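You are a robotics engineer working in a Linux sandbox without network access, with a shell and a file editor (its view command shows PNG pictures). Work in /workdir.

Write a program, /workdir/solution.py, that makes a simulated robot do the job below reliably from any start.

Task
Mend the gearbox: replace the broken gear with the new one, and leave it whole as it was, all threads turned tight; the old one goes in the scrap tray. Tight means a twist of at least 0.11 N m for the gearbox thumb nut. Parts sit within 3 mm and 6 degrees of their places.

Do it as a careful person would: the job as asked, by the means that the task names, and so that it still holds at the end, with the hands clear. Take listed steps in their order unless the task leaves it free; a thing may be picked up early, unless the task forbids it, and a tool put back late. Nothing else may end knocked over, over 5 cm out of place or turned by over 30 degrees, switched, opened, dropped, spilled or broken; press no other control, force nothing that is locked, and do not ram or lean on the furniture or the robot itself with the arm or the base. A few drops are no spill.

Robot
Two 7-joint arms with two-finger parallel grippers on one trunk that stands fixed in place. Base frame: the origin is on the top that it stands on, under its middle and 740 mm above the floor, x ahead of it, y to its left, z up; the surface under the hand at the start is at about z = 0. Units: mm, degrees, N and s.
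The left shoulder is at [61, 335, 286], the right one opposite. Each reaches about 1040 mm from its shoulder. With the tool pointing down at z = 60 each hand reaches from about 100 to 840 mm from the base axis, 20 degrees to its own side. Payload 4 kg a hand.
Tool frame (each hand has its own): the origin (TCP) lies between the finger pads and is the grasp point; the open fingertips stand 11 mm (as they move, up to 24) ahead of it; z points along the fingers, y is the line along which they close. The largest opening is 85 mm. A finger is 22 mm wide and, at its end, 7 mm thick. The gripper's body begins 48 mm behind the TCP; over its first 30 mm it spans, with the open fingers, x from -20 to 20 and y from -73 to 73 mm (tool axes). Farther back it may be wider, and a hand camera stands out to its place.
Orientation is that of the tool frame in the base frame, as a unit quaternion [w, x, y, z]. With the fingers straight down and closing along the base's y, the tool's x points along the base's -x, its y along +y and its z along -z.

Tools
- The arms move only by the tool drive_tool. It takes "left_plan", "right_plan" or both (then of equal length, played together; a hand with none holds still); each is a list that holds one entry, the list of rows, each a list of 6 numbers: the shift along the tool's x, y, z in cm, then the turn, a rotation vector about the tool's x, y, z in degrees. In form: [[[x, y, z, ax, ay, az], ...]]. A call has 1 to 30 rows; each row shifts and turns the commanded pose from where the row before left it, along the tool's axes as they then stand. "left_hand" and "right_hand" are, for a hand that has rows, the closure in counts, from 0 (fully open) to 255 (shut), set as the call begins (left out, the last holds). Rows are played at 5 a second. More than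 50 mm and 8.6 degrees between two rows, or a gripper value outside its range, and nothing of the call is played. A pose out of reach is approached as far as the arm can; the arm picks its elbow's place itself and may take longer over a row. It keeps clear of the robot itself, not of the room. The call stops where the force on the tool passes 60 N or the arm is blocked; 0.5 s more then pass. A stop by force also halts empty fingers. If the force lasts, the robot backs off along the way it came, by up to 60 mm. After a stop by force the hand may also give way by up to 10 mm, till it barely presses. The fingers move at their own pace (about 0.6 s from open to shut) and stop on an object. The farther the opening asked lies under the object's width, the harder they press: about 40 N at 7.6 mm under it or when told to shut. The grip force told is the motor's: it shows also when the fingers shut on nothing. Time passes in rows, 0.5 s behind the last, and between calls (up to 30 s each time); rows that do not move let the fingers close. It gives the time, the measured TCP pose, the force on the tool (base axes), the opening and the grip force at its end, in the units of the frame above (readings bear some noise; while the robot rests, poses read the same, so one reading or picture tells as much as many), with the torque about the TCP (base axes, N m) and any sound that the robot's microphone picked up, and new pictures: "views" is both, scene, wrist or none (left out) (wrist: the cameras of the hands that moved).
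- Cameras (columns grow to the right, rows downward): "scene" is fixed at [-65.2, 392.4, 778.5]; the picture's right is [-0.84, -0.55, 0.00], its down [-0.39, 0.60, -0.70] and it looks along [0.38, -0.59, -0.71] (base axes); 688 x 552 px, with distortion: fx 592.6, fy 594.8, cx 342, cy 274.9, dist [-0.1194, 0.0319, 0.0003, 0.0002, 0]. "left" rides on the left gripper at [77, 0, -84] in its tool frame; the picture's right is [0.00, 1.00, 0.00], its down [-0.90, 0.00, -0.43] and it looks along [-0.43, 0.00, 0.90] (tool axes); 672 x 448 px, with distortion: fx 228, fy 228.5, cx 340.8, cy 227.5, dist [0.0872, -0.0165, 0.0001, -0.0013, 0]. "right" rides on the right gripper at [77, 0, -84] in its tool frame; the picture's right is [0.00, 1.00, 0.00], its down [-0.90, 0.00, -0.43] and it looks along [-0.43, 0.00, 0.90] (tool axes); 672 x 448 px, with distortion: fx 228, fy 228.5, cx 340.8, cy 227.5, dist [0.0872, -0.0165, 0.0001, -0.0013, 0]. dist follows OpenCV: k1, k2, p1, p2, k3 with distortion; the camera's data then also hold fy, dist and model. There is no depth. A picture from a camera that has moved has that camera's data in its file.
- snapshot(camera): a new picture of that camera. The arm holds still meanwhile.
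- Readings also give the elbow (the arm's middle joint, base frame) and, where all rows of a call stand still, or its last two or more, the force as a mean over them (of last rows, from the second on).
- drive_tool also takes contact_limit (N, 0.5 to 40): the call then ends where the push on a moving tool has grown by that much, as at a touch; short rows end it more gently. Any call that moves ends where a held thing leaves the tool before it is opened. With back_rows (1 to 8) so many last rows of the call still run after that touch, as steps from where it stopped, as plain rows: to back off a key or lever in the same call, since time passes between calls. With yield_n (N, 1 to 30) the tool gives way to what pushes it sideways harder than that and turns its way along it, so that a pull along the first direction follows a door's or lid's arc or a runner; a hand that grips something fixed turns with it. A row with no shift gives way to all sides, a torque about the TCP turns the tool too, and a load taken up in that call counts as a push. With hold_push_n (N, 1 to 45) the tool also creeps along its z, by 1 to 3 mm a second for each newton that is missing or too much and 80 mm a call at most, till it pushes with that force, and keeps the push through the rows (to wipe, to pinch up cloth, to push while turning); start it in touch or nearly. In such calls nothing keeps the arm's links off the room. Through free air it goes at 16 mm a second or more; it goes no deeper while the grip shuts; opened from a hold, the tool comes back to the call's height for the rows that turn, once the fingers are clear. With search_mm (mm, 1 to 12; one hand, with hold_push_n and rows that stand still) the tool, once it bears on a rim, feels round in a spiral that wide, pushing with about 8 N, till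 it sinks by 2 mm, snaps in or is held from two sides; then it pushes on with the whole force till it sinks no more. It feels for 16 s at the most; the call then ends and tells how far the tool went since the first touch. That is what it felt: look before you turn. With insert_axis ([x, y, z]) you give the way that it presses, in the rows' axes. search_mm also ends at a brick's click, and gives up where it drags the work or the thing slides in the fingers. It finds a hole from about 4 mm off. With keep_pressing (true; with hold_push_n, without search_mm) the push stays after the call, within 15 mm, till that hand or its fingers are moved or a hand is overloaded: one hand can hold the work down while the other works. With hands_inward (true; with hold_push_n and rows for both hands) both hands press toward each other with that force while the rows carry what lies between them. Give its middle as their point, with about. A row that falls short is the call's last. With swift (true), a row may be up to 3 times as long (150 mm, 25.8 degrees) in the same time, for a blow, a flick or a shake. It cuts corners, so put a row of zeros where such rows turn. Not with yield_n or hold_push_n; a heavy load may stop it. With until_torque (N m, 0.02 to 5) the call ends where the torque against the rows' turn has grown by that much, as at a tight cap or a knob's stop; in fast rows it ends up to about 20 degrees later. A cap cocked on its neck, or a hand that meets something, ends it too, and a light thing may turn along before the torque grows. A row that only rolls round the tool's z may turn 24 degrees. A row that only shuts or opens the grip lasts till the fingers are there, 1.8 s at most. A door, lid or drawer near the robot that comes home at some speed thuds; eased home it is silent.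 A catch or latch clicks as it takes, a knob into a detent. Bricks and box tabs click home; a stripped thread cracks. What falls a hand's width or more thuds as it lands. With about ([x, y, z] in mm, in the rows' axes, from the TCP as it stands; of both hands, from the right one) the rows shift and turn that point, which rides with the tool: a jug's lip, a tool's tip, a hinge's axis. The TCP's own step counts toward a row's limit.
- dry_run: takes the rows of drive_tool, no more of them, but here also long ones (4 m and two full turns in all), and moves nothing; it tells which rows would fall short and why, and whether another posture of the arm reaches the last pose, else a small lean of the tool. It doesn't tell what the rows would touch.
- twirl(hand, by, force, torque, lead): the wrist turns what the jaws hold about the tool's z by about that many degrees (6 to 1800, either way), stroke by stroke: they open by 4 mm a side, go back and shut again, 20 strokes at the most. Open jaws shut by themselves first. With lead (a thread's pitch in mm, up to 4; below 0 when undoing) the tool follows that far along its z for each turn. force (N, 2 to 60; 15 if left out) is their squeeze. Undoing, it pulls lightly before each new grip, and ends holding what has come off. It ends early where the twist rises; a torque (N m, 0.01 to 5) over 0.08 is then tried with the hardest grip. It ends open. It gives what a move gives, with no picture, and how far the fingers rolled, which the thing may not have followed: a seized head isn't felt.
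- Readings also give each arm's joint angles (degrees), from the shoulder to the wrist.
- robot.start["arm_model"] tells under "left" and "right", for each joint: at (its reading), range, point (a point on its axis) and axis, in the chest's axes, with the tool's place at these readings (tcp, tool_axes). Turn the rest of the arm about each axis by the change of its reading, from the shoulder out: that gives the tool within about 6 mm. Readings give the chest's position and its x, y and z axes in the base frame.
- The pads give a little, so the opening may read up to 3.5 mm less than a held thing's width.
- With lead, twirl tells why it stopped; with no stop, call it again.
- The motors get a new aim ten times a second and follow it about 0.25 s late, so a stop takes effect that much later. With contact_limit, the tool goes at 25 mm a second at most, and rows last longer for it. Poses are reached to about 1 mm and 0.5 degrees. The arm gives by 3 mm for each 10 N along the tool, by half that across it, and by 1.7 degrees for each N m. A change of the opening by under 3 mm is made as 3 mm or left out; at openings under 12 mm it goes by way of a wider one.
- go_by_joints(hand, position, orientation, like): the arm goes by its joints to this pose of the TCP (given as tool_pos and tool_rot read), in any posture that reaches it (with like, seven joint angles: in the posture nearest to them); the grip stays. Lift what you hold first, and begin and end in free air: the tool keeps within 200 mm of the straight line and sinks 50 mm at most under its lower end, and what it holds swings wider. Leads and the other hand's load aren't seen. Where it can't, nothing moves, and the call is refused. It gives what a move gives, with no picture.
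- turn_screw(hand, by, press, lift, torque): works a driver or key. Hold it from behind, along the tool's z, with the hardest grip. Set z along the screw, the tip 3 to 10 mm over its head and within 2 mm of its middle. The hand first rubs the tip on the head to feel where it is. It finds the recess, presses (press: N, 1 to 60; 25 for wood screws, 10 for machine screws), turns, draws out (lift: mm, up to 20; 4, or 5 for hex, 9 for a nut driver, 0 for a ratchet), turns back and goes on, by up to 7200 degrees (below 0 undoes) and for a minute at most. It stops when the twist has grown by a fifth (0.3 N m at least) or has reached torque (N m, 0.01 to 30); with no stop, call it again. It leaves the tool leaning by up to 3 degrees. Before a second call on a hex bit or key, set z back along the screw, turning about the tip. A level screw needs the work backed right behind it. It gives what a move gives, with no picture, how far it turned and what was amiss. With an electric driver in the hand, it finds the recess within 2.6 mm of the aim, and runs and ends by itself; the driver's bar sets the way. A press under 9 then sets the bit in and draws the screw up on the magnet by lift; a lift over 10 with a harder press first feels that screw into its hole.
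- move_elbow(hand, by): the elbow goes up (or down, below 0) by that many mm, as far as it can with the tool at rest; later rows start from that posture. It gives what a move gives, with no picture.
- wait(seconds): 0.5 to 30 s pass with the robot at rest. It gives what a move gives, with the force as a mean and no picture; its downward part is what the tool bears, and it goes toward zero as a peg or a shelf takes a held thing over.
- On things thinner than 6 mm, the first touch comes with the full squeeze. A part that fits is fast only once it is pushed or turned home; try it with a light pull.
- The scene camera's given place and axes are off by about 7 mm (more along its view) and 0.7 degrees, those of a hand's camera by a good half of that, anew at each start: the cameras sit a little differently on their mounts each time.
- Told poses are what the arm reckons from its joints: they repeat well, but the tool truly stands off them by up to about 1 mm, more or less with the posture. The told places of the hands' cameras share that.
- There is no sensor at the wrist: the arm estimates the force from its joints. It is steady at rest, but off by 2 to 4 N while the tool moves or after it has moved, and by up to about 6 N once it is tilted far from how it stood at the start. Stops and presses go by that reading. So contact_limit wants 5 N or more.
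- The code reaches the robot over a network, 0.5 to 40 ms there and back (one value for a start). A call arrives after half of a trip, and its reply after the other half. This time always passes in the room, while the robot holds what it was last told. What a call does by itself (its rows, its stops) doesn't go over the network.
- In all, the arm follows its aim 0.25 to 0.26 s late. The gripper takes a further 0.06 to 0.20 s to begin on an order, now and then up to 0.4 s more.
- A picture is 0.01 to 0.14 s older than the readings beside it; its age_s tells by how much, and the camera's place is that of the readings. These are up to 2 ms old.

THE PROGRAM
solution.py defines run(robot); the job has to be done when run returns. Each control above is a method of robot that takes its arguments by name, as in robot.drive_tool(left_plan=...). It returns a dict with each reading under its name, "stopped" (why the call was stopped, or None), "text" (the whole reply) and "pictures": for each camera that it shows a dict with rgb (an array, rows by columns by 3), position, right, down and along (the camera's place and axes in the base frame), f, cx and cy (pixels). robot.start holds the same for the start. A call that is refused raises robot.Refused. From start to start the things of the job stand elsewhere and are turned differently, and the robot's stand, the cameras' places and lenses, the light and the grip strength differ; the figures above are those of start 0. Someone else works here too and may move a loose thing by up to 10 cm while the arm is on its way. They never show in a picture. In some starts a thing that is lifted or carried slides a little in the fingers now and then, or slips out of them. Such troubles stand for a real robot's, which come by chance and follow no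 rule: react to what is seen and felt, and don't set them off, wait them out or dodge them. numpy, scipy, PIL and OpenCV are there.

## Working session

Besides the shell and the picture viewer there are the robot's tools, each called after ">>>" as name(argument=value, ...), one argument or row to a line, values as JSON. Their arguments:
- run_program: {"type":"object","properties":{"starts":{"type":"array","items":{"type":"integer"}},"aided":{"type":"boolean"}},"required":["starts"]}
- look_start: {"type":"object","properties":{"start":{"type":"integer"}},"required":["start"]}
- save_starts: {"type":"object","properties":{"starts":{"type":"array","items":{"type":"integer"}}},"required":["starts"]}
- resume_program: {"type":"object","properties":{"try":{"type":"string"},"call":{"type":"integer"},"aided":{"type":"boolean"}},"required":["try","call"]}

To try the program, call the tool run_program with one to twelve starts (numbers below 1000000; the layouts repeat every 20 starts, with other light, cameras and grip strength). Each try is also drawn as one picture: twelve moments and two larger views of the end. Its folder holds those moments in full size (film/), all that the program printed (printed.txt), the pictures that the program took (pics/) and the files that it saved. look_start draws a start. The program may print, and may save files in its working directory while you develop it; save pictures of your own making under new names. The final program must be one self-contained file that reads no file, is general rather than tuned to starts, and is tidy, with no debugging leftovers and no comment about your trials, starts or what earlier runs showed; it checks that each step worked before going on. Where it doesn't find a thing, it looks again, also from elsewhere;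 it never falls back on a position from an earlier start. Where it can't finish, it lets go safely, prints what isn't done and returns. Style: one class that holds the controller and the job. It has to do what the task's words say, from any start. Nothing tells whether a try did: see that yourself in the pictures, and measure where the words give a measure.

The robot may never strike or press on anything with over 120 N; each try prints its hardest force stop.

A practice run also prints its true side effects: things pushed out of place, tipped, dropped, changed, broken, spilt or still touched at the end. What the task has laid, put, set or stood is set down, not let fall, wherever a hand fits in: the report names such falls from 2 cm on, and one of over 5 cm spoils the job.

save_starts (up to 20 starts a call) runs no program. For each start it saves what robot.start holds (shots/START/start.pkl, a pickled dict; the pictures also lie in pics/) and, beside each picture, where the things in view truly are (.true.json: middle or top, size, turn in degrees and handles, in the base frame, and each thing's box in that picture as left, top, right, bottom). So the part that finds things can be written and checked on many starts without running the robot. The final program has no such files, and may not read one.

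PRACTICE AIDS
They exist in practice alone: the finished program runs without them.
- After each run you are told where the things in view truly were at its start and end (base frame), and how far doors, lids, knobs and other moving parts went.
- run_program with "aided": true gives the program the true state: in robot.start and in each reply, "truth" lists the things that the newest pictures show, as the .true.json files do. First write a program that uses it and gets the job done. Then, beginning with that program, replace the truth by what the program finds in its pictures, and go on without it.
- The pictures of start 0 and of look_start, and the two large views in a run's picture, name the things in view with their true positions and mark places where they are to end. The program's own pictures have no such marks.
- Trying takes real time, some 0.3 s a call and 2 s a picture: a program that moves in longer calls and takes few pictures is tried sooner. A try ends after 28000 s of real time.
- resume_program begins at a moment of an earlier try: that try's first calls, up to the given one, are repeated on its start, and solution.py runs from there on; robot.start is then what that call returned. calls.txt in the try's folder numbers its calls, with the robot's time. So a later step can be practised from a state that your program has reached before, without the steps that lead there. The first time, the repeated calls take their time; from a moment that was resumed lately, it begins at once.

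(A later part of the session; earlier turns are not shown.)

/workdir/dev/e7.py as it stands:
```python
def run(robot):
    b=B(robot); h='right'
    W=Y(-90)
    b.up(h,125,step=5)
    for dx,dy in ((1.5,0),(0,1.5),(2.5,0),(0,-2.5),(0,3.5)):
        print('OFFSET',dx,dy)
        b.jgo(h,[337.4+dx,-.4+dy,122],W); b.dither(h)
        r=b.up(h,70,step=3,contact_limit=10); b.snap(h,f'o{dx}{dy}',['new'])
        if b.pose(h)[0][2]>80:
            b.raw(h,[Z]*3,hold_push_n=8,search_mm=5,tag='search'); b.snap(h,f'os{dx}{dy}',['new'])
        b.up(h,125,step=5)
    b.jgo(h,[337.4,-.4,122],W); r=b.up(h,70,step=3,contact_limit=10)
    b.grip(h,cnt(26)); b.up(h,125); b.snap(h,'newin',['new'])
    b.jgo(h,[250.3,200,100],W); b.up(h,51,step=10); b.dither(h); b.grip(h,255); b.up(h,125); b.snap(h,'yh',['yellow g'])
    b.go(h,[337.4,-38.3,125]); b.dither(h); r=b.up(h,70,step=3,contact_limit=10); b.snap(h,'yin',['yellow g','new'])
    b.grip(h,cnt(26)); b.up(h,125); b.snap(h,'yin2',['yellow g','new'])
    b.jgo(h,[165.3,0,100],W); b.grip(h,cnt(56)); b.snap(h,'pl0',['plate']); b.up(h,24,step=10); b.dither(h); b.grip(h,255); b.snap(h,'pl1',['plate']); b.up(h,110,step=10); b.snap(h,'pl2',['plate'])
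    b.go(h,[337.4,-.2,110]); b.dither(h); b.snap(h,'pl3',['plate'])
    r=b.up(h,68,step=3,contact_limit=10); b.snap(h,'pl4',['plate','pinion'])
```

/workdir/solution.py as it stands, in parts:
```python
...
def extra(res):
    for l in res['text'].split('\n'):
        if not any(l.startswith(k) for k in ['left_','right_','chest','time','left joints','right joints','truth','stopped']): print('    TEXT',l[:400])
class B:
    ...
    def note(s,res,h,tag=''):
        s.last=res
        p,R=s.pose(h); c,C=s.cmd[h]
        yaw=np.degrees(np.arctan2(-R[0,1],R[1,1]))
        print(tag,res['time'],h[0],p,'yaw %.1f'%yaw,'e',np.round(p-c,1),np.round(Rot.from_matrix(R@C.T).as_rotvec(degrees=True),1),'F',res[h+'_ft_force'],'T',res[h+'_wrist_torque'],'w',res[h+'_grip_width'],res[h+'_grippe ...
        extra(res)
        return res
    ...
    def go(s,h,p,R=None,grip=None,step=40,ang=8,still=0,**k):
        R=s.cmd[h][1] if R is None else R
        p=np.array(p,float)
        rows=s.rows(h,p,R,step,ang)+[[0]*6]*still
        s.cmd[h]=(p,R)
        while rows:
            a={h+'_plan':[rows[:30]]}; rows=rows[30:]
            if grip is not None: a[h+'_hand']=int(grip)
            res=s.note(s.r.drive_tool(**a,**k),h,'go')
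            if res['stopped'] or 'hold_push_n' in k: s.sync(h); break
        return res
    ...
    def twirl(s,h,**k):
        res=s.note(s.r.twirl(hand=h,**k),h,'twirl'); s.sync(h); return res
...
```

```bash
cd /workdir; cat dev/e5.py dev/e8.py| head -120; cut -c1-200 runs/009_start0/printed.txt | head -80
```

```text
def run(robot):
    b=B(robot); h='right'
    W=Y(-90)
    b.raw(h,[[0,0,0,0,0,21]]*9)
    b.jgo(h,[337.5,-89,88],Y(-120))
    for i in range(9):
        b.raw(h,[Z]*3+[[0,0,0,0,0,-20]]*10+[[0,0,-.3,0,0,0]],grip=cnt(17),tag='turn')
        print(b.last['right_joint angles'])
        if b.cmd[h][0][2]-b.pose(h)[0][2]<1.0 and b.last['right_ft_force'][2]>-3: break
        b.raw(h,[[0,0,.245,0,0,0]]+[Z]*2+[[0,0,0,0,0,20]]*10,grip=cnt(32),tag='back')
    b.snap(h,'off',['nut'])
    b.up(h,110,step=3); b.snap(h,'held',['nut'])
    b.go(h,[240,10,110],W); b.up(h,36); b.up(h,20,step=3,contact_limit=5); b.snap(h,'set',['nut'])
    b.grip(h,cnt(34)); b.up(h,60); b.snap(h,'set2',['nut']); b.up(h,110)
    b.go(h,[338,0,110],W,grip=cnt(56)); b.snap(h,'plate0')
    b.up(h,71,step=10); b.dither(h); b.snap(h,'plate1')
    b.grip(h,255); b.snap(h,'plate2',['plate'])
    b.up(h,85,step=2); b.snap(h,'plate3',['plate','pinion','gear'])
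    b.up(h,120,step=3); b.snap(h,'plate4',['plate','pinion'])
    b.go(h,[165,0,120]); b.up(h,32); b.up(h,15,step=3,contact_limit=5); b.snap(h,'plate5',['plate'])
    b.grip(h,cnt(56)); b.up(h,60); b.snap(h,'plate6',['plate']); b.up(h,120)
    b.go(h,[338,0,110],W,grip=0); b.snap(h,'open0')
    b.go(h,[338,-38,95],W); b.snap(h,'open1')
    b.go(h,[338,-20,110],Y(0)); b.snap(h,'open2')
    b.go(h,[338,-20,110],Y(0)); 
    R=Ry(-50)@DOWN
    b.go(h,[310,-10,110],R); b.snap(h,'open3')
    b.go(h,[338,-38,110],W)
def run(robot):
    b=B(robot); h='right'
    W=Y(-90)
    b.grip(h,cnt(56)); b.up(h,110); b.snap(h,'plon',['plate'])
    b.jgo(h,[240.3,60,100],W); b.grip(h,cnt(34)); b.up(h,26,step=10); b.dither(h); b.snap(h,'n0'); b.grip(h,255); b.up(h,110); b.snap(h,'n1',['nut'])
    b.go(h,[337.4,88.7,110],Y(60)); b.up(h,102); b.dither(h); b.snap(h,'n2',['nut'])
    r=b.up(h,84,step=2,contact_limit=6); b.snap(h,'n3',['nut'])
    p=b.pose(h)[0]; b.cmd[h]=(b.cmd[h][0],b.cmd[h][1])
    for i in range(14):
        r=b.raw(h,[Z]*3+[[0,0,0.1 if i==0 else 0.06,0,0,0]]+[[0,0,0,0,0,20]]*10,grip=cnt(17),tag='turn',until_torque=0.15)
        if i<3: 
            b.snap(h,f't{i}',['nut'])
            b.raw(h,[[0,0,-.4,0,0,0],Z,Z],tag='pull'); b.raw(h,[[0,0,.4,0,0,0]],tag='unpull')
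        if r['stopped']: break
        b.raw(h,[Z]*3+[[0,0,0,0,0,-20]]*10,grip=cnt(32),tag='back')
    b.snap(h,'n4',['nut'])
    b.grip(h,cnt(34))
    b.jgo(h,[337.4,88.7,86],Y(0))
    b.twirl(h,by=360,force=30,torque=0.2,lead=1); b.snap(h,'n5',['nut'])
grip 668.6 r [336.9   0.9  74.3] yaw -90.2 e [ 0.   0.  -0.1] [ 0.  -0.  -0.2] F [-0.6, 1.9, -0.3] T [-0.21, -0.08, 0.06] w 56.5 0.0 
go 669.5 r [337.9   0.4 110.2] yaw -90.2 e [ 1.  -0.5  0.2] [ 0.1  0.1 -0.2] F [0.4, 1.1, 0.3] T [-0.2, 0.13, -0.08] w 56.5 0.0 
    TRUTH green top plate [338.0, 0.0, 55.0] -90.0 0
jgo 671.1 r [239.9  60.2 100.2] yaw -90.0 e [-0.4  0.2  0.2] [-0.1 -0.2 -0. ] F [-0.1, 0.7, 0.1] T [-0.06, 0.03, 0.0] w 56.9 0.0 
grip 672.2 r [240.   60.2 100.2] yaw -90.0 e [-0.3  0.2  0.2] [-0.1 -0.2 -0. ] F [0.0, 0.6, 0.2] T [-0.05, 0.04, -0.01] w 33.5 0.1 
go 674.4 r [239.7  59.9  26.3] yaw -90.0 e [-0.6 -0.1  0.3] [-0.2 -0.2 -0. ] F [-0.8, 0.3, -0.6] T [-0.03, 0.04, 0.05] w 33.5 0.0 
dith 676.5 r [240.5  60.6  26.4] yaw -89.9 e [0.2 0.6 0.4] [-0.1 -0.2  0.1] F [0.4, 1.4, -0.1] T [-0.16, 0.09, -0.06] w 33.5 0.1 
grip 677.4 r [240.4  60.5  26.4] yaw -89.9 e [0.1 0.5 0.4] [-0.1 -0.2  0.1] F [0.4, 1.4, -0.1] T [-0.18, 0.09, -0.07] w 22.3 40.0 
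go 678.5 r [239.8  59.9 111.1] yaw -89.9 e [-0.5 -0.1  1.1] [-0.2 -0.2  0.1] F [-0.5, 1.8, -0.4] T [-0.16, 0.05, -0.05] w 22.3 39.7 
    TRUTH gearbox thumb nut [241.0, 59.0, 91.0] -96.0 0
    TRUTH gearbox thumb nut [240.0, 11.0, 6.0] -90.0 0
go 682.9 r [337.9  89.3 110.4] yaw 59.6 e [0.5 0.6 0.4] [ 0.1  0.2 -0.4] F [-1.1, -0.5, -0.8] T [0.02, -0.05, 0.01] w 22.3 39.9 
go 683.6 r [337.   88.9 102.2] yaw 60.1 e [-0.4  0.2  0.2] [0.1 0.2 0.1] F [-1.0, 0.7, -0.3] T [-0.1, -0.07, -0.02] w 22.3 39.9 
dith 685.7 r [337.   89.2 102. ] yaw 59.7 e [-0.4  0.5  0. ] [-0.1  0.1 -0.3] F [0.1, 1.2, -0.6] T [-0.18, 0.03, -0.05] w 22.3 39.6 
    TRUTH gearbox thumb nut [338.0, 91.0, 82.0] 53.0 0
    TRUTH gearbox thumb nut [240.0, 11.0, 6.0] -90.0 0
go 687.6 r [336.7  87.6  91.1] yaw 59.9 e [-0.7 -1.1  7.1] [-0.2  0.1 -0.1] F [-1.2, -1.3, 1.4] T [-0.1, 0.09, 0.08] w 22.3 39.7 stopped in row 7 (right hand): the force on the tool changed
    TRUTH gearbox thumb nut [338.0, 89.0, 71.0] 53.0 0
    TRUTH gearbox thumb nut [240.0, 11.0, 6.0] -90.0 0
turn 691.2 r [338.4  89.5  90.7] yaw -140.3 e [1.7 1.9 0.6] [ 0.7 -0.3 -0.2] F [2.6, 1.9, -4.3] T [-0.24, 0.04, -0.07] w 22.3 24.5 
    TRUTH gearbox thumb nut [338.0, 89.0, 70.0] -148.0 0
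    TRUTH gearbox thumb nut [240.0, 11.0, 6.0] -90.0 0
pull 692.4 r [338.4  89.6  90.8] yaw -140.2 e [ 1.7  2.  -3.3] [ 0.4 -0.3 -0.1] F [4.3, 4.2, -11.9] T [-0.24, -0.06, -0.07] w 22.3 24.6 
unpull 693.1 r [338.4  89.5  90.7] yaw -140.1 e [1.7 1.9 0.6] [ 0.4 -0.4 -0. ] F [2.6, 2.5, -3.6] T [-0.26, -0.02, -0.06] w 22.3 24.5 
back 696.8 r [337.9  89.7  90.3] yaw 59.9 e [1.2 2.1 0.2] [ 0.3 -0.3  0. ] F [1.2, 0.8, -1.5] T [-0.12, 0.23, 0.01] w 32.4 0.1 
turn 700.6 r [337.6  88.8  89.4] yaw -140.3 e [ 0.9  1.2 -0.1] [ 0.4  0.  -0.2] F [2.0, -2.9, 0.4] T [0.0, 0.13, -0.06] w 22.3 23.2 
    TRUTH gearbox thumb nut [338.0, 89.0, 70.0] 12.0 0
    TRUTH gearbox thumb nut [240.0, 11.0, 6.0] -90.0 0
pull 701.8 r [337.5  88.9  89.5] yaw -140.3 e [ 0.8  1.3 -4. ] [ 0.  -0.3 -0.2] F [3.4, -0.9, -7.2] T [-0.06, -0.01, -0.08] w 22.3 22.9 
unpull 702.5 r [337.5  88.9  89.5] yaw -140.3 e [ 0.8  1.3 -0. ] [ 0.  -0.3 -0.2] F [1.8, -2.7, 0.5] T [-0.14, 0.0, -0.05] w 22.3 23.0 
back 707.0 r [337.4  89.2  89.5] yaw 60.1 e [ 0.7  1.6 -0. ] [ 0.2 -0.   0.2] F [0.1, 1.4, -1.5] T [-0.17, 0.17, -0.1] w 32.0 0.0 
turn 710.5 r [337.8  88.6  89. ] yaw -25.5 e [1.1 1.  0.1] [  0.2   0.3 114.6] F [-0.2, 0.5, 0.3] T [-0.2, -0.07, -0.03] w 22.3 23.4 stopped in row 9 (right hand): the torque grew by the amount
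    TRUTH gearbox thumb nut [338.0, 89.0, 70.0] -74.0 0
    TRUTH gearbox thumb nut [240.0, 11.0, 6.0] -90.0 0
pull 711.6 r [337.8  88.5  89.1] yaw -25.4 e [-0.  -0.1 -3.9] [0.  0.  0.1] F [1.1, 3.3, -11.1] T [-0.1, -0.09, -0.02] w 22.3 23.5 
unpull 712.3 r [337.8  88.5  89. ] yaw -25.4 e [ 0.  -0.1  0. ] [ 0.1 -0.   0.1] F [-0.6, 0.8, -0.1] T [-0.14, -0.04, -0.01] w 22.3 22.8 
    TRUTH gearbox thumb nut [338.0, 89.0, 70.0] -74.0 0
    TRUTH gearbox thumb nut [240.0, 11.0, 6.0] -90.0 0
grip 713.5 r [337.9  88.6  89.1] yaw -25.4 e [0.1 0.  0.1] [ 0.1 -0.   0.1] F [-0.4, 1.6, -0.5] T [-0.16, -0.02, -0.06] w 34.6 0.1 
jgo 714.9 r [337.8  88.6  85.5] yaw -0.0 e [ 0.4 -0.1 -0.5] [-0.1  0.   0. ] F [-0.2, 1.2, -1.4] T [-0.19, 0.01, 0.02] w 34.6 0.1 
twirl 737.4 r [336.4  88.7  85.5] yaw -179.9 e [-1.   0.  -0.5] [  -0.    -0.5 -179.9] F [-0.1, 0.8, 0.3] T [-0.14, 0.03, 0.01] w 32.8 0.0 
    TEXT fingers rolled: 360.0
    TEXT strokes: 3
    TRUTH gearbox thumb nut [338.0, 89.0, 69.0] -74.0 0
    TRUTH gearbox thumb nut [240.0, 11.0, 6.0] -90.0 0
```

```bash
cd /workdir; df -h . | tail -1; python3 - <<'E'
import pickle
for s in [0,14]:
    d=pickle.load(open(f'shots/{s}/start.pkl','rb'))
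    print([k for k in d])
    print(d['text'][:1800])
    if s==0:
        for h in ['left','right']:
            m=d['arm_model'][h]
            print(h, str(m)[:1500])
E
grep -h -A1 "jgo" runs/010_start0/printed.txt | head; cat runs/006_start0/printed.txt | cut -c1-220 | head -30
```

```text
/dev/vda        252G  1.7G   80G   3% /
['stopped', 'text', 'time', 'left_tool_pos', 'left_tool_rot', 'left_ft_force', 'left_wrist_torque', 'left_grip_width', 'left_gripper_force', 'left_joint angles', 'left_elbow', 'right_tool_pos', 'right_tool_rot', 'right_ft_force', 'right_wrist_torque', 'right_grip_width', 'right_gripper_force', 'right_joint angles', 'right_elbow', 'chest position', 'chest axes', 'pictures', 'arm_model']
time: 0.0
left_tool_pos: [446.2, 110.8, 313.4]
left_tool_rot: [0.0, 0.0, 1.0, 0.0]
left_ft_force: [0.1, 0.1, 0.0]
left_wrist_torque: [-0.03, 0.0, -0.01]
left_grip_width: 85.3
left_gripper_force: 0.1
left_joint angles: [7.2, 22.1, -33.1, 81.5, 12.1, 79.9, 139.5]
left_elbow: [214.9, 316.8, 677.1]
right_tool_pos: [480.8, -252.2, 280.2]
right_tool_rot: [0.0, 0.0, 1.0, 0.0]
right_ft_force: [-0.1, 0.0, 0.1]
right_wrist_torque: [0.01, -0.02, -0.01]
right_grip_width: 85.3
right_gripper_force: 0.1
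right_joint angles: [-31.6, 33.3, -69.3, 88.6, 31.4, 80.0, 140.0]
right_elbow: [246.8, -456.1, 641.1]
chest position: [-0.0, 0.0, 285.7]
chest axes: [[1.0, -0.0002, 0.0], [0.0002, 1.0, 0.0], [0.0, 0.0, 1.0]]
left {'at': [7.2, 22.12, -33.11, 81.52, 12.08, 79.9, 139.55], 'range': [[-175.0, 175.0], [-126.0, 126.0], [-175.0, 175.0], [2.0, 145.0], [-175.0, 175.0], [-117.0, 117.0], [-175.0, 175.0]], 'point': [[60.0, 330.0, -128.3], [60.7, 335.3, 0.0], [140.1, 331.7, 194.9], [214.8, 316.9, 391.1], [367.0, 178.8, 355.9], [446.2, 111.0, 337.3], [446.1, 110.9, 169.8]], 'axis': [[0.0, 0.0, -1.0], [0.1253, 0.9921, 0.0], [0.3736, -0.0472, 0.9264], [0.607, 0.7676, -0.2057], [0.7488, -0.6392, -0.1754], [0.6493, 0.7606, 0.0003], [0.0001, 0.0003, -1.0]], 'slides': [False, False, False, False, False, False, False], 'tcp': [446.1, 110.9, 27.8], 'tool_axes': [[-1.0, 0.0006, -0.0001], [0.0006, 1.0, 0.0003], [0.0001, 0.0003, -1.0]]}
right {'at': [-31.6, 33.25, -69.28, 88.58, 31.37, 80.03, 139.95], 'range': [[-175.0, 175.0], [-126.0, 126.0], [-175.0, 175.0], [2.0, 145.0], [-175.0, 175.0], [-117.0, 117.0], [-175.0, 175.0]], 'point': [[60.0, -330.0, -128.3], [57.2, -334.6, 0.0], [152.1, -400.5, 176.0], [247.3, -456.4, 355.2], [401.3, -319.6, 322.3], [481.0, -252.3, 304.0], [480.8, -252.2, 136.5]], 'axis': [[0.0, 0.0, 1.0], [0.524, 0.8517, 0.0], [-0.467, 0.2873, -0.8363], [-0.4808, 0.7112, 0.5129], [-0.7535, -0.6343, 0.1732], [-0.644, 0.7651, 0.0001], [0.0001, -0.0001, 1.0]], 'slides': [False, False, False, False, False, False, False], 'tcp': [480.8, -252.2, -5.5], 'tool_axes': [[-1.0, -0.0007, 0.0001], [-0.0007, 1.0, 0.0001], [-0.0001, 0.0001, -1.0]]}
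['stopped', 'text', 'time', 'left_tool_pos', 'left_tool_rot', 'left_ft_force', 'left_wrist_torque', 'left_grip_width', 'left_gripper_force', 'left_joint angles', 'left_elbow', 'right_tool_pos', 'right_tool_rot', 'right_ft_force', 'right_wrist_torque', 'right_grip_width', 'right_gripper_force', 'right_joint angles', 'right_elbow', 'chest position', 'chest axes', 'pictures', 'arm_model']
time: 0.0
left_tool_pos: [366.2, 86.0, 360.6]
left_tool_rot: [0.0, 0.0, 1.0, 0.0]
left_ft_force: [0.2, 0.1, 0.1]
left_wrist_torque: [-0.01, 0.05, -0.01]
left_grip_width: 85.1
left_gripper_force: 0.1
left_joint angles: [25.7, 11.6, -16.0, 84.1, 3.2, 84.8, 138.3]
left_elbow: [137.1, 299.0, 698.1]
right_tool_pos: [521.5, -409.2, 287.0]
right_tool_rot: [0.0, 0.0, 1.0, 0.0]
right_ft_force: [0.0, 0.0, -0.1]
right_wrist_torque: [0.0, -0.01, 0.0]
right_grip_width: 85.1
right_gripper_force: 0.0
right_joint angles: [26.7, 30.9, 60.8, 82.8, -26.9, 81.8, -145.7]
right_elbow: [260.9, -239.0, 643.9]
chest position: [0.1, 0.1, 285.8]
chest axes: [[1.0, -0.0002, 0.0], [0.0002, 1.0, 0.0], [0.0, 0.0, 1.0]]
jgo 741.4 r [337.2  89.4  85.2] yaw 0.1 e [-0.4  0.7 -0.3] [ 0.1 -0.1  0.1] F [0.4, 0.9, -2.3] T [-0.25, 0.06, -0.04] w 32.8 0.1 
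twirl 810.1 r [337.4  88.5  84. ] yaw 140.8 e [-0.2 -0.2 -1.5] [  0.1   0.1 140.8] F [0.3, 1.2, -1.2] T [-0.21, 0.1, 0.02] w 32.8 0.1 
--
jgo 876.6 r [337.6  89.2  85.3] yaw -0.0 e [ 0.   0.5 -0.2] [ 0.  -0.1  0. ] F [1.0, 1.2, -1.3] T [-0.19, 0.23, 0.0] w 32.8 0.0 
raw 878.3 r [337.4  88.7  85.2] yaw -0.0 e [-0.2  0.  -0.3] [-0.2 -0.1  0. ] F [1.5, -1.5, 0.4] T [-0.33, 0.36, -0.04] w 22.3 40.1 
raw 388.7 r [337.5 -88.5  88.5] yaw -109.9 e [0.2 0.  0.4] [-0.1  0.1 -0.2] F [0.2, 1.6, -1.0] T [-0.26, 0.1, 0.08] w 34.6 0.1 
jgo 389.9 r [337.7 -88.9  87.7] yaw -120.1 e [ 0.2  0.1 -0.3] [-0.1  0.1 -0.1] F [0.8, 0.9, -0.8] T [-0.01, 0.25, 0.03] w 34.6 0.1 
turn 394.0 r [337.4 -89.8  88.7] yaw 80.0 e [-0.1 -0.8 -2.3] [0.  0.2 0. ] F [-5.3, -1.4, -7.3] T [-0.34, 0.17, -0.01] w 22.3 23.1 
[-5.8, 68.0, -89.3, 117.4, 70.4, 79.5, 150.4]
back 397.5 r [337.5 -88.8  88.5] yaw -120.0 e [ 0.   0.2 -0. ] [0.1 0.1 0. ] F [0.1, 0.9, -0.9] T [-0.12, 0.08, -0.02] w 32.4 0.1 
turn 401.4 r [337.3 -90.2  89.3] yaw 79.8 e [-0.2 -1.2 -2.2] [-0.1  0.2 -0.2] F [-2.9, -1.1, -5.2] T [-0.33, -0.07, -0.01] w 22.0 23.2 
[-5.8, 67.7, -89.2, 117.3, 70.1, 79.5, 150.4]
back 404.9 r [338.2 -88.4  89. ] yaw -120.2 e [ 0.7  0.6 -0.1] [-0.2  0.  -0.2] F [-0.9, 1.0, -0.2] T [-0.22, 0.05, -0.05] w 32.4 0.1 
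turn 408.9 r [337.3 -90.   89.9] yaw 79.9 e [-0.2 -1.  -2.2] [-0.2  0.  -0.1] F [-4.7, -3.7, -6.0] T [-0.21, -0.04, 0.01] w 22.0 22.5 
[-5.8, 67.4, -89.0, 117.4, 70.0, 79.1, 150.5]
back 412.4 r [338.2 -88.3  89.7] yaw -120.0 e [0.7 0.7 0.1] [-0.  -0.2  0. ] F [0.1, -0.5, -0.4] T [0.09, 0.04, -0.04] w 32.4 0.1 
turn 416.4 r [337.3 -90.3  90.2] yaw 79.9 e [-0.2 -1.3 -2.4] [-0.2  0.  -0.1] F [-2.0, -3.0, -5.6] T [-0.21, 0.14, -0.03] w 22.3 22.5 
[-5.9, 67.3, -89.0, 117.3, 69.9, 79.1, 150.6]
back 419.9 r [337.8 -87.9  90.1] yaw -120.2 e [ 0.3  1.1 -0.1] [ 0.2  0.1 -0.2] F [0.4, 0.8, -0.4] T [-0.1, 0.09, -0.08] w 32.4 0.0 
turn 423.6 r [337.2 -90.   90.6] yaw 80.2 e [-0.3 -1.  -2.6] [ 0.1 -0.1  0.2] F [-5.0, -2.6, -6.5] T [-0.2, 0.23, 0.0] w 22.3 23.2 
[-5.9, 67.2, -89.1, 117.5, 70.1, 78.9, 150.7]
back 427.0 r [337.5 -89.   90.3] yaw -120.1 e [ 0.   0.  -0.4] [-0.2  0.  -0.1] F [0.6, 1.0, -0.7] T [-0.16, 0.15, 0.0] w 32.4 0.1 
turn 430.7 r [337.5 -89.3  91.3] yaw 80.1 e [ 0.  -0.3 -2.4] [-0.1 -0.1  0.1] F [-5.4, -3.5, -7.0] T [-0.04, 0.2, 0.0] w 22.3 23.1 
[-5.8, 67.0, -88.9, 117.3, 69.8, 78.8, 150.8]
back 434.1 r [337.7 -89.   90.6] yaw -120.3 e [ 0.2  0.  -0.7] [ 0.1  0.2 -0.3] F [-0.1, 0.9, 0.1] T [-0.14, -0.01, 0.01] w 32.4 0.0 
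turn 437.8 r [337.7 -89.5  93.2] yaw 80.2 e [ 0.2 -0.5 -1.1] [0.1 0.1 0.2] F [-6.2, -2.8, -3.4] T [-0.24, 0.12, -0.05] w 22.3 23.1 
[-6.0, 66.7, -89.0, 117.1, 69.4, 78.7, 151.3]
back 441.3 r [337.8 -88.2  91.7] yaw -120.3 e [ 0.3  0.8 -0.1] [-0.  -0.2 -0.3] F [0.2, 1.8, -0.5] T [-0.3, 0.01, -0.01] w 31.7 0.1 
turn 445.2 r [337.8 -90.   93.9] yaw 80.3 e [ 0.3 -1.  -0.9] [0.1 0.4 0.3] F [-4.7, -3.8, -3.4] T [-0.07, 0.39, 0.0] w 22.3 23.1 
[-6.3, 66.9, -89.3, 117.0, 69.2, 78.9, 151.8]
back 449.4 r [337.5 -89.4  91.7] yaw -120.2 e [ 0.  -0.4 -0.7] [-0.1 -0.1 -0.2] F [0.2, 2.1, -0.5] T [-0.27, 0.2, -0.06] w 32.4 0.0 
turn 453.3 r [338.  -89.2  95.1] yaw 80.3 e [ 0.5 -0.2 -0.3] [ 0.4 -0.1  0.3] F [-3.0, 1.1, -2.2] T [-0.07, 0.21, -0.07] w 22.3 22.9 
[-6.3, 66.4, -89.2, 117.4, 69.4, 78.4, 151.4]
    TRUTH gearbox thumb nut [241.0, 60.0, 6.0] -96.0 0
    TRUTH gearbox thumb nut [338.0, -89.0, 74.0] 80.0 1
```

```bash
mkdir -p /workdir/dev && cd /workdir/dev && cat > a1.py <<'E'
import numpy as np, cv2, pickle, time
from scipy.spatial.transform import Rotation as Rot
from scipy import ndimage
np.set_printoptions(precision=1,suppress=True,linewidth=200)
DOWN=np.diag([-1.,1,-1])
def quat(q): return Rot.from_quat([q[1],q[2],q[3],q[0]]).as_matrix()
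def toq(R):
    q=Rot.from_matrix(R).as_quat(); return [float(q[3]),*map(float,q[:3])]
def Rz(a): return Rot.from_euler('z',a,degrees=True).as_matrix()
def Y(a): return Rz(a)@DOWN
def cnt(w): return int(np.clip(round(255*(1-w/85.)),0,255))
def yaw_of(R): return np.degrees(np.arctan2(-R[0,1],R[1,1]))
Z=[0.]*6
BASE={'left':np.array([60.,330]),'right':np.array([60.,-330])}
P={'wheel':dict(n='red handwheel',w=47.9,o=64,hold=30,foot=63,at=38.1,r=24,h=21),
   'nutA':dict(n='gearbox thumb nut',w=22.3,o=40,hold=26,foot=60,at=88.9,r=12,h=12),
   'nutB':dict(n='gearbox thumb nut',w=22.3,o=40,hold=26,foot=60,at=-88.9,r=12,h=12),
   'plate':dict(n='green top plate',w=44,o=60,hold=24,foot=50.5,at=0,r=22,h=10),
   'yellow':dict(n='yellow gear',w=15.8,o=34,hold=51,foot=22,at=-38.1,r=28,h=36),
   'broken':dict(n='broken gear',w=14,o=34,hold=51,foot=22,at=0,r=28,h=36),
   'new':dict(n='new gear',w=14,o=34,hold=51,foot=22,at=0,r=28,h=36)}
class Lost(Exception): pass
class A:
    def __init__(s,robot):
        s.r=robot; s.last=robot.start; s.n=0; s.cmd={}; s.h='right'; s.T={}; s.pos={}; s.t0=time.time()
        for h in BASE: s.cmd[h]=s.pose(h)
        s.learn(robot.start)
    def learn(s,res):
        s.truth=[t for t in res.get('truth') or [] if 'centre' in t]
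        for t in s.truth: s.T[t['name']]=t
    def pose(s,h=None):
        h=h or s.h; return np.array(s.last[h+'_tool_pos'],float),quat(s.last[h+'_tool_rot'])
    def bearing(s,p): d=np.array(p[:2])-BASE[s.h]; return np.degrees(np.arctan2(d[1],d[0]))
    def unwrap(s,p,yaw): b=s.bearing(p); return b+(yaw-b)%360
    def note(s,res,tag):
        s.last=res; h=s.h; p,R=s.pose(); c,C=s.cmd[h]
        print('%6.1f %-8s'%(res['time'],tag),h[0],p,'yaw %.1f'%yaw_of(R),'e',p-c,Rot.from_matrix(R@C.T).as_rotvec(degrees=True),'F',res[h+'_ft_force'],'Tz',res[h+'_wrist_torque'][2],'w',res[h+'_grip_width'],res[h+'_gripper_force'],'j',np.round(res[h+'_joint angles']).astype(int)[[2,6]],(res['stopped'] or '')[:200])
        for l in res['text'].split('\n'):
            if not any(l.startswith(k) for k in ['left_','right_','chest','time','left joints','right joints','truth','stopped']): print('    TEXT',l[:300])
        return res
    def raw(s,rows,grip=None,tag='raw',**k):
        h=s.h; p,R=s.cmd[h]
        for r in rows:
            p=p+R@np.array(r[:3])*10; R=R@Rot.from_rotvec(r[3:],degrees=True).as_matrix()
        s.cmd[h]=(p,R)
        a={h+'_plan':[[list(map(float,r)) for r in rows]]}
        if grip is not None: a[h+'_hand']=int(grip)
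        res=s.note(s.r.drive_tool(**a,**k),tag)
        if 'search_mm' in k: s.cmd[h]=s.pose()
        elif res['stopped'] or 'hold_push_n' in k:
            if all(abs(np.array(r)[[0,1,3,4,5]]).max()<1e-3 for r in rows): s.cmd[h]=(np.array([p[0],p[1],s.pose()[0][2]]),R)
            else: s.cmd[h]=s.pose()
        return res
    def go(s,p,yaw=None,grip=None,step=45,tag='go',**k):
        p0,R0=s.cmd[s.h]; p=np.array(p,float); y0=yaw_of(R0); yaw=y0 if yaw is None else yaw
        dy=s.unwrap(p,yaw)-s.unwrap(p0,y0)
        rest=Rot.from_matrix(Y(y0)@R0.T).as_rotvec()
        n=max(1,int(np.ceil(max(np.linalg.norm(p-p0)/step,abs(dy)/8))))
        Rs=[Rz(dy*i/n)@Rot.from_rotvec(rest*i/n).as_matrix()@R0 for i in range(n+1)]
        rows=[[*(a.T@(p-p0)/n/10),*Rot.from_matrix(a.T@b).as_rotvec(degrees=True)] for a,b in zip(Rs,Rs[1:])]
        while rows:
            res=s.raw(rows[:30],grip,tag,**k); rows=rows[30:]
            if res['stopped']: break
        return res
    def up(s,z,**k): return s.go([*s.cmd[s.h][0][:2],z],**k)
    def jgo(s,p,yaw):
        h=s.h; sg=1 if h=='right' else -1; b=s.bearing(p)
        like=[sg*b,20,0,95,0,65,sg*((yaw-b)%360-180)]
        s.cmd[h]=(np.array(p,float),Y(yaw))
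        return s.note(s.r.go_by_joints(hand=h,position=[float(v) for v in p],orientation=toq(Y(yaw)),like=[float(v) for v in like]),'jgo')
    def grip(s,c): return s.raw([Z],c,'grip')
    def dither(s,n=6):
        rows=[];prev=np.zeros(6)
        for k in range(n):
            cur=np.array([.13,.13,.13,.6,.6,.6])*(1-(k+1)/n)*(-1)**k
            rows.append(cur-prev); prev=cur
        return s.raw(rows,tag='dither')
    def snap(s,name,part=None):
        res=s.r.snapshot(camera=s.h); pic=dict(res['pictures'][s.h]); s.n+=1
        pic['rgb']=cv2.imencode('.png',pic['rgb'])[1]
        s.learn(res)
        pickle.dump({'pic':pic,'truth':s.truth,'pose':s.pose(),'hand':s.h,'w':s.last[s.h+'_grip_width']},open('v_%03d_%s_%s.pkl'%(s.n,name,part or ''),'wb'))
        if part:
            t=s.see(part,s.pose()[0] if name in('grasped','held','over','touch','in','down') else s.pos[part])
            if t: print('    TRUTH',s.n,name,part,t['centre'],t['yaw'],'tilt',t['tilt'],'in tool',s.pose()[1].T@(np.array(t['centre'])-s.pose()[0]))
            else: print('    TRUTH',s.n,name,part,'unseen')
            return t
    def see(s,part,near):
        c=[t for t in s.truth if t['name']==P[part]['n']]
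        return min(c,key=lambda t:np.linalg.norm(np.array(t['centre'][:2])-near[:2])) if c else None
    def seat(s,part): return s.G+[-0.6,P[part]['at']]
    def use(s,h):
        if h!=s.h:
            s.rest(); s.h=h
            s.go([330,(1 if h=='left' else -1)*170,330],90 if h=='left' else -90)
    def rest(s):
        sg=1 if s.h=='left' else -1
        s.up(330); s.go([450,sg*440,380],90*sg)
    def reach(s,h,p): return 255<np.linalg.norm(np.array(p[:2])-BASE[h])<700
    def yaw0(s,p):
        y=90 if s.h=='left' else -90
        for d in (0,30,-30,60,-60,90,-90):
            c=np.array(p[:2])+(Y(y+d)@[77,0,0])[:2]
            if 20<(y+d-s.bearing(p))%360<340 and np.hypot(*c)>135: return y+d
    def spots(s):
        X,Yy=np.meshgrid(np.arange(60,480,4.),np.arange(-400,400,4.),indexing='ij')
        occ=(abs(X-s.G[0])<48)&(abs(Yy-s.G[1])<135)|(np.hypot(X,Yy)<70)|(X>s.G[0]+70)|(Yy>285)|(Yy<-370)|(X<70)
        for n,r in(('new gear',30),('scrap tray',75)): occ|=np.hypot(X-s.T[n]['centre'][0],Yy-s.T[n]['centre'][1])<r
        s.park={}
        for part in['plate','wheel','yellow','nutA','nutB']:
            D=ndimage.distance_transform_edt(~occ)*4; C=D-P[part]['r']
            if part=='plate': C=ndimage.minimum_filter1d(C,47,axis=1,mode='constant',cval=-99)
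            seat=s.seat(part)
            sc=np.minimum(C,45)-.06*np.hypot(X-seat[0],Yy-seat[1])-1000*(np.hypot(X-60,Yy+330)<260)-1000*(np.hypot(X,Yy)<135)
            i=np.unravel_index(sc.argmax(),sc.shape); p=np.array([X[i],Yy[i]]); s.park[part]=p; print('park',part,p,C[i])
            occ|=np.hypot(X-p[0],np.maximum(abs(Yy-p[1])-(92 if part=='plate' else 0),0))<P[part]['r']+(5 if part=='plate' else 0)
    def lost(s,res,part):
        if abs(res[s.h+'_grip_width']-P[part]['w'])>3 or 'left' in (res['stopped'] or '').replace('left hand',''):
            print('!!! LOST',part); s.snap('lost',part); s.grip(0); s.up(200); s.snap('lost2',part)
            t=s.see(part,s.pose()[0]); s.pos[part]=np.array(t['centre'][:2]); raise Lost()
    def setdown(s,part,p,floor=0,yaw=None):
        d=P[part]; yaw=s.yaw0(p) if yaw is None else yaw
        s.lost(s.go([*p,d['hold']+85],yaw),part); s.snap('over',part)
        s.lost(s.up(d['hold']+floor+10),part); s.up(d['hold']+floor-8,step=3,contact_limit=6); s.snap('down',part)
        s.pos[part]=p; s.grip(cnt(d['o'])); s.up(d['hold']+40); s.snap('parked',part); s.up(125)
    def takeoff(s,part):
        d=P[part]; p=s.seat(part); s.pos[part]=p; yaw=90 if s.h=='left' else -90; z=d['foot']+d['hold']
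        s.up(max(125,s.cmd[s.h][0][2])); s.go([*p,125],yaw,grip=cnt(d['o'])); s.snap('seated',part)
        s.up(z,step=15)
        if 'nut' in part:
            b=s.bearing(p); s.raw([[0,0,0,0,0,(s.unwrap(p,yaw)-b-60)/10]]*10,cnt(32)); s.dither()
            for i in range(14):
                s.raw([Z]*3+[[0,0,-.006,0,0,-23]]*12+[[0,0,-.4,0,0,0]],255 if i==0 else cnt(17),'undo')
                if s.cmd[s.h][0][2]-s.pose()[0][2]<1.0 : break
                s.raw([[0,0,.4,0,0,0]]+[Z]*2+[[0,0,0,0,0,23]]*12,cnt(32),'back')
            s.snap('grasped',part); s.lost(s.up(s.pose()[0][2]+8,step=3,grip=255),part)
        else:
            s.dither(); s.grip(255); s.snap('grasped',part)
            s.lost(s.up(z+16,step=2),part); s.snap('held',part)
        s.lost(s.up(d['hold']+85,step=6),part); s.snap('held',part)
    def pick(s,part):
        d=P[part]
        for k in range(4):
            p=s.pos[part]
            if not s.reach(s.h,p): s.use('left' if s.h=='right' else 'right')
            yaw=s.yaw0(p)
            s.up(max(125,s.cmd[s.h][0][2])); s.go([*p,125],yaw,grip=0); t=s.snap('hover',part)
            if t is None: s.up(250); t=s.snap('hover',part)
            q=np.array(t['centre'][:2])-[.6,0]
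            if t['tilt']>5 or t['foot_top_z'][0]>3: raise RuntimeError('odd pose')
            if np.linalg.norm(q-p)>15: print('!!! MOVED',part,q-p); s.pos[part]=q; continue
            if part=='plate':
                yaw=t['yaw']+(180 if s.h=='left' else 0)
            s.go([*q,d['hold']+30],yaw,grip=cnt(d['o'])); t=s.snap('near',part); q2=np.array(t['centre'][:2])-[.6,0]
            if np.linalg.norm(q2-q)>2: print('!!! MOVED2',part,q2-q); s.pos[part]=q2; continue
            s.up(d['hold'],step=15); s.dither(); s.snap('around',part); r=s.grip(255); s.snap('grasped',part)
            if abs(r[s.h+'_grip_width']-d['w'])>2: print('!!! MISS'); s.grip(0); continue
            s.lost(s.up(d['hold']+85,step=20),part); s.snap('held',part); return
        raise RuntimeError('no pick')
    def puton(s,part):
        d=P[part]; p=s.seat(part); yaw=90 if s.h=='left' else -90; z=d['foot']+d['hold']
        if 'nut' in part: yaw=s.bearing(p)-24
        s.lost(s.go([*p,d['hold']+85],yaw),part); s.dither(); t=s.snap('over',part)
        off=np.array(t['centre'])-s.pose()[0]-[.6,0,0]; dz=-off[2]-(d['hold']-d['h']/2)
        if t['tilt']>3 or np.linalg.norm(off[:2])>1.8 or abs(dz)>2: print('!!! SLID',part,off,dz,t['tilt'])
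        if t['tilt']>3:
            s.setdown(part,s.pos[part],floor=10); raise Lost()
        if np.linalg.norm(off[:2])>1.3: s.go([*(p-off[:2]),d['hold']+85]); s.dither()
        if abs(dz)>1.5: z+=dz
        s.up(z-4,step=3,contact_limit=7); s.snap('touch',part)
        slack=7 if 'nut' in part else 3.5
        if s.pose()[0][2]>z+slack:
            print('!!! STUCK',part); s.raw([Z]*3,hold_push_n=8,search_mm=5); s.snap('touch',part)
            if s.pose()[0][2]>z+slack: s.up(z-4,step=3,contact_limit=7); s.snap('touch',part)
        if 'nut' in part:
            for i in range(4):
                s.raw([Z]*3+[[0,0,.1 if i==0 else 0,0,0,0]]+[[0,0,.006,0,0,23]]*12,cnt(17),'screw')
                if i==0: s.raw([[0,0,-.4,0,0,0],Z],tag='pull'); s.raw([[0,0,.4,0,0,0]],tag='unpull'); s.snap('in',part)
                s.raw([Z]*3+[[0,0,0,0,0,-23]]*12,cnt(32),'back')
            s.go([*p,86.5]); s.snap('in',part)
            for i in range(2):
                r=s.note(s.r.twirl(hand=s.h,by=900,force=25,torque=0.2,lead=1),'twirl'); s.cmd[s.h]=s.pose()
                if r['stopped']: break
            s.snap('in',part); s.grip(cnt(40)); s.up(125); s.jgo([*p,125],yaw)
        else:
            s.grip(cnt(d['o'])); s.up(125)
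        s.pos[part]=p
        if part=='wheel':
            s.snap('seated',part); s.go([*p,112],grip=255); s.grip(255); s.up(98,step=2,contact_limit=6)
            s.raw([Z]*10,hold_push_n=25,tag='press'); s.raw([Z]*10,hold_push_n=45,tag='press'); s.up(125)
        s.go([*p,125],yaw if 'nut' not in part else (90 if s.h=='left' else -90),grip=0); s.snap('seated',part)
    def job(s):
        for h,sg in(('left',1),('right',-1)):
            s.h=h; s.up(max(320,s.cmd[h][0][2])); s.jgo([280,sg*170,320],0); s.snap('survey')
        s.G=np.array(s.T['green top plate']['centre'][:2])
        s.h='right'; s.rest()
        for h,sg in(('left',1),('right',-1)):
            s.h=h; s.go([*s.G,320],0)
            s.go([*(s.G+[20,0]),140],0); s.snap('cal')
            s.go([*(s.G+[0,-sg*-30]),140],sg*90); s.snap('cal')
            s.go([*(s.G+[0,-sg*40]),115],sg*90); s.snap('cal')
            s.go([*(s.G+[0,-sg*30]),140],sg*270); s.snap('cal')
            s.go([*(s.G+[0,0]),140],sg*90)
            if h=='left': s.rest()
        s.spots(); s.pos['new']=np.array(s.T['new gear']['centre'][:2])
        for part in['wheel','nutA','nutB','plate','yellow']:
            try:
                s.takeoff(part); s.setdown(part,s.park[part],yaw=-90 if part=='plate' else None)
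            except Lost: pass
        tray=np.array(s.T['scrap tray']['centre'][:2])
        if not s.reach('right',tray): s.use('left')
        try:
            s.takeoff('broken'); s.go([*tray,140],s.yaw0(tray)); s.snap('tray')
            s.setdown('broken',np.array(s.T['scrap tray']['centre'][:2]),4)
        except Lost: pass
        for part in['new','yellow','plate','nutA','nutB','wheel']:
            if part=='yellow': s.use('right')
            for k in range(3):
                try: s.pick(part); s.puton(part); break
                except Lost: pass
        s.up(250); s.snap('end'); print('real time',time.time()-s.t0)
def run(robot):
    try: A(robot).job()
    except Exception:
        import traceback; print(traceback.format_exc())
E
cp a1.py ../solution.py; python3 -c "import ast;ast.parse(open('/workdir/solution.py').read())"
```

```text
(no output)
```

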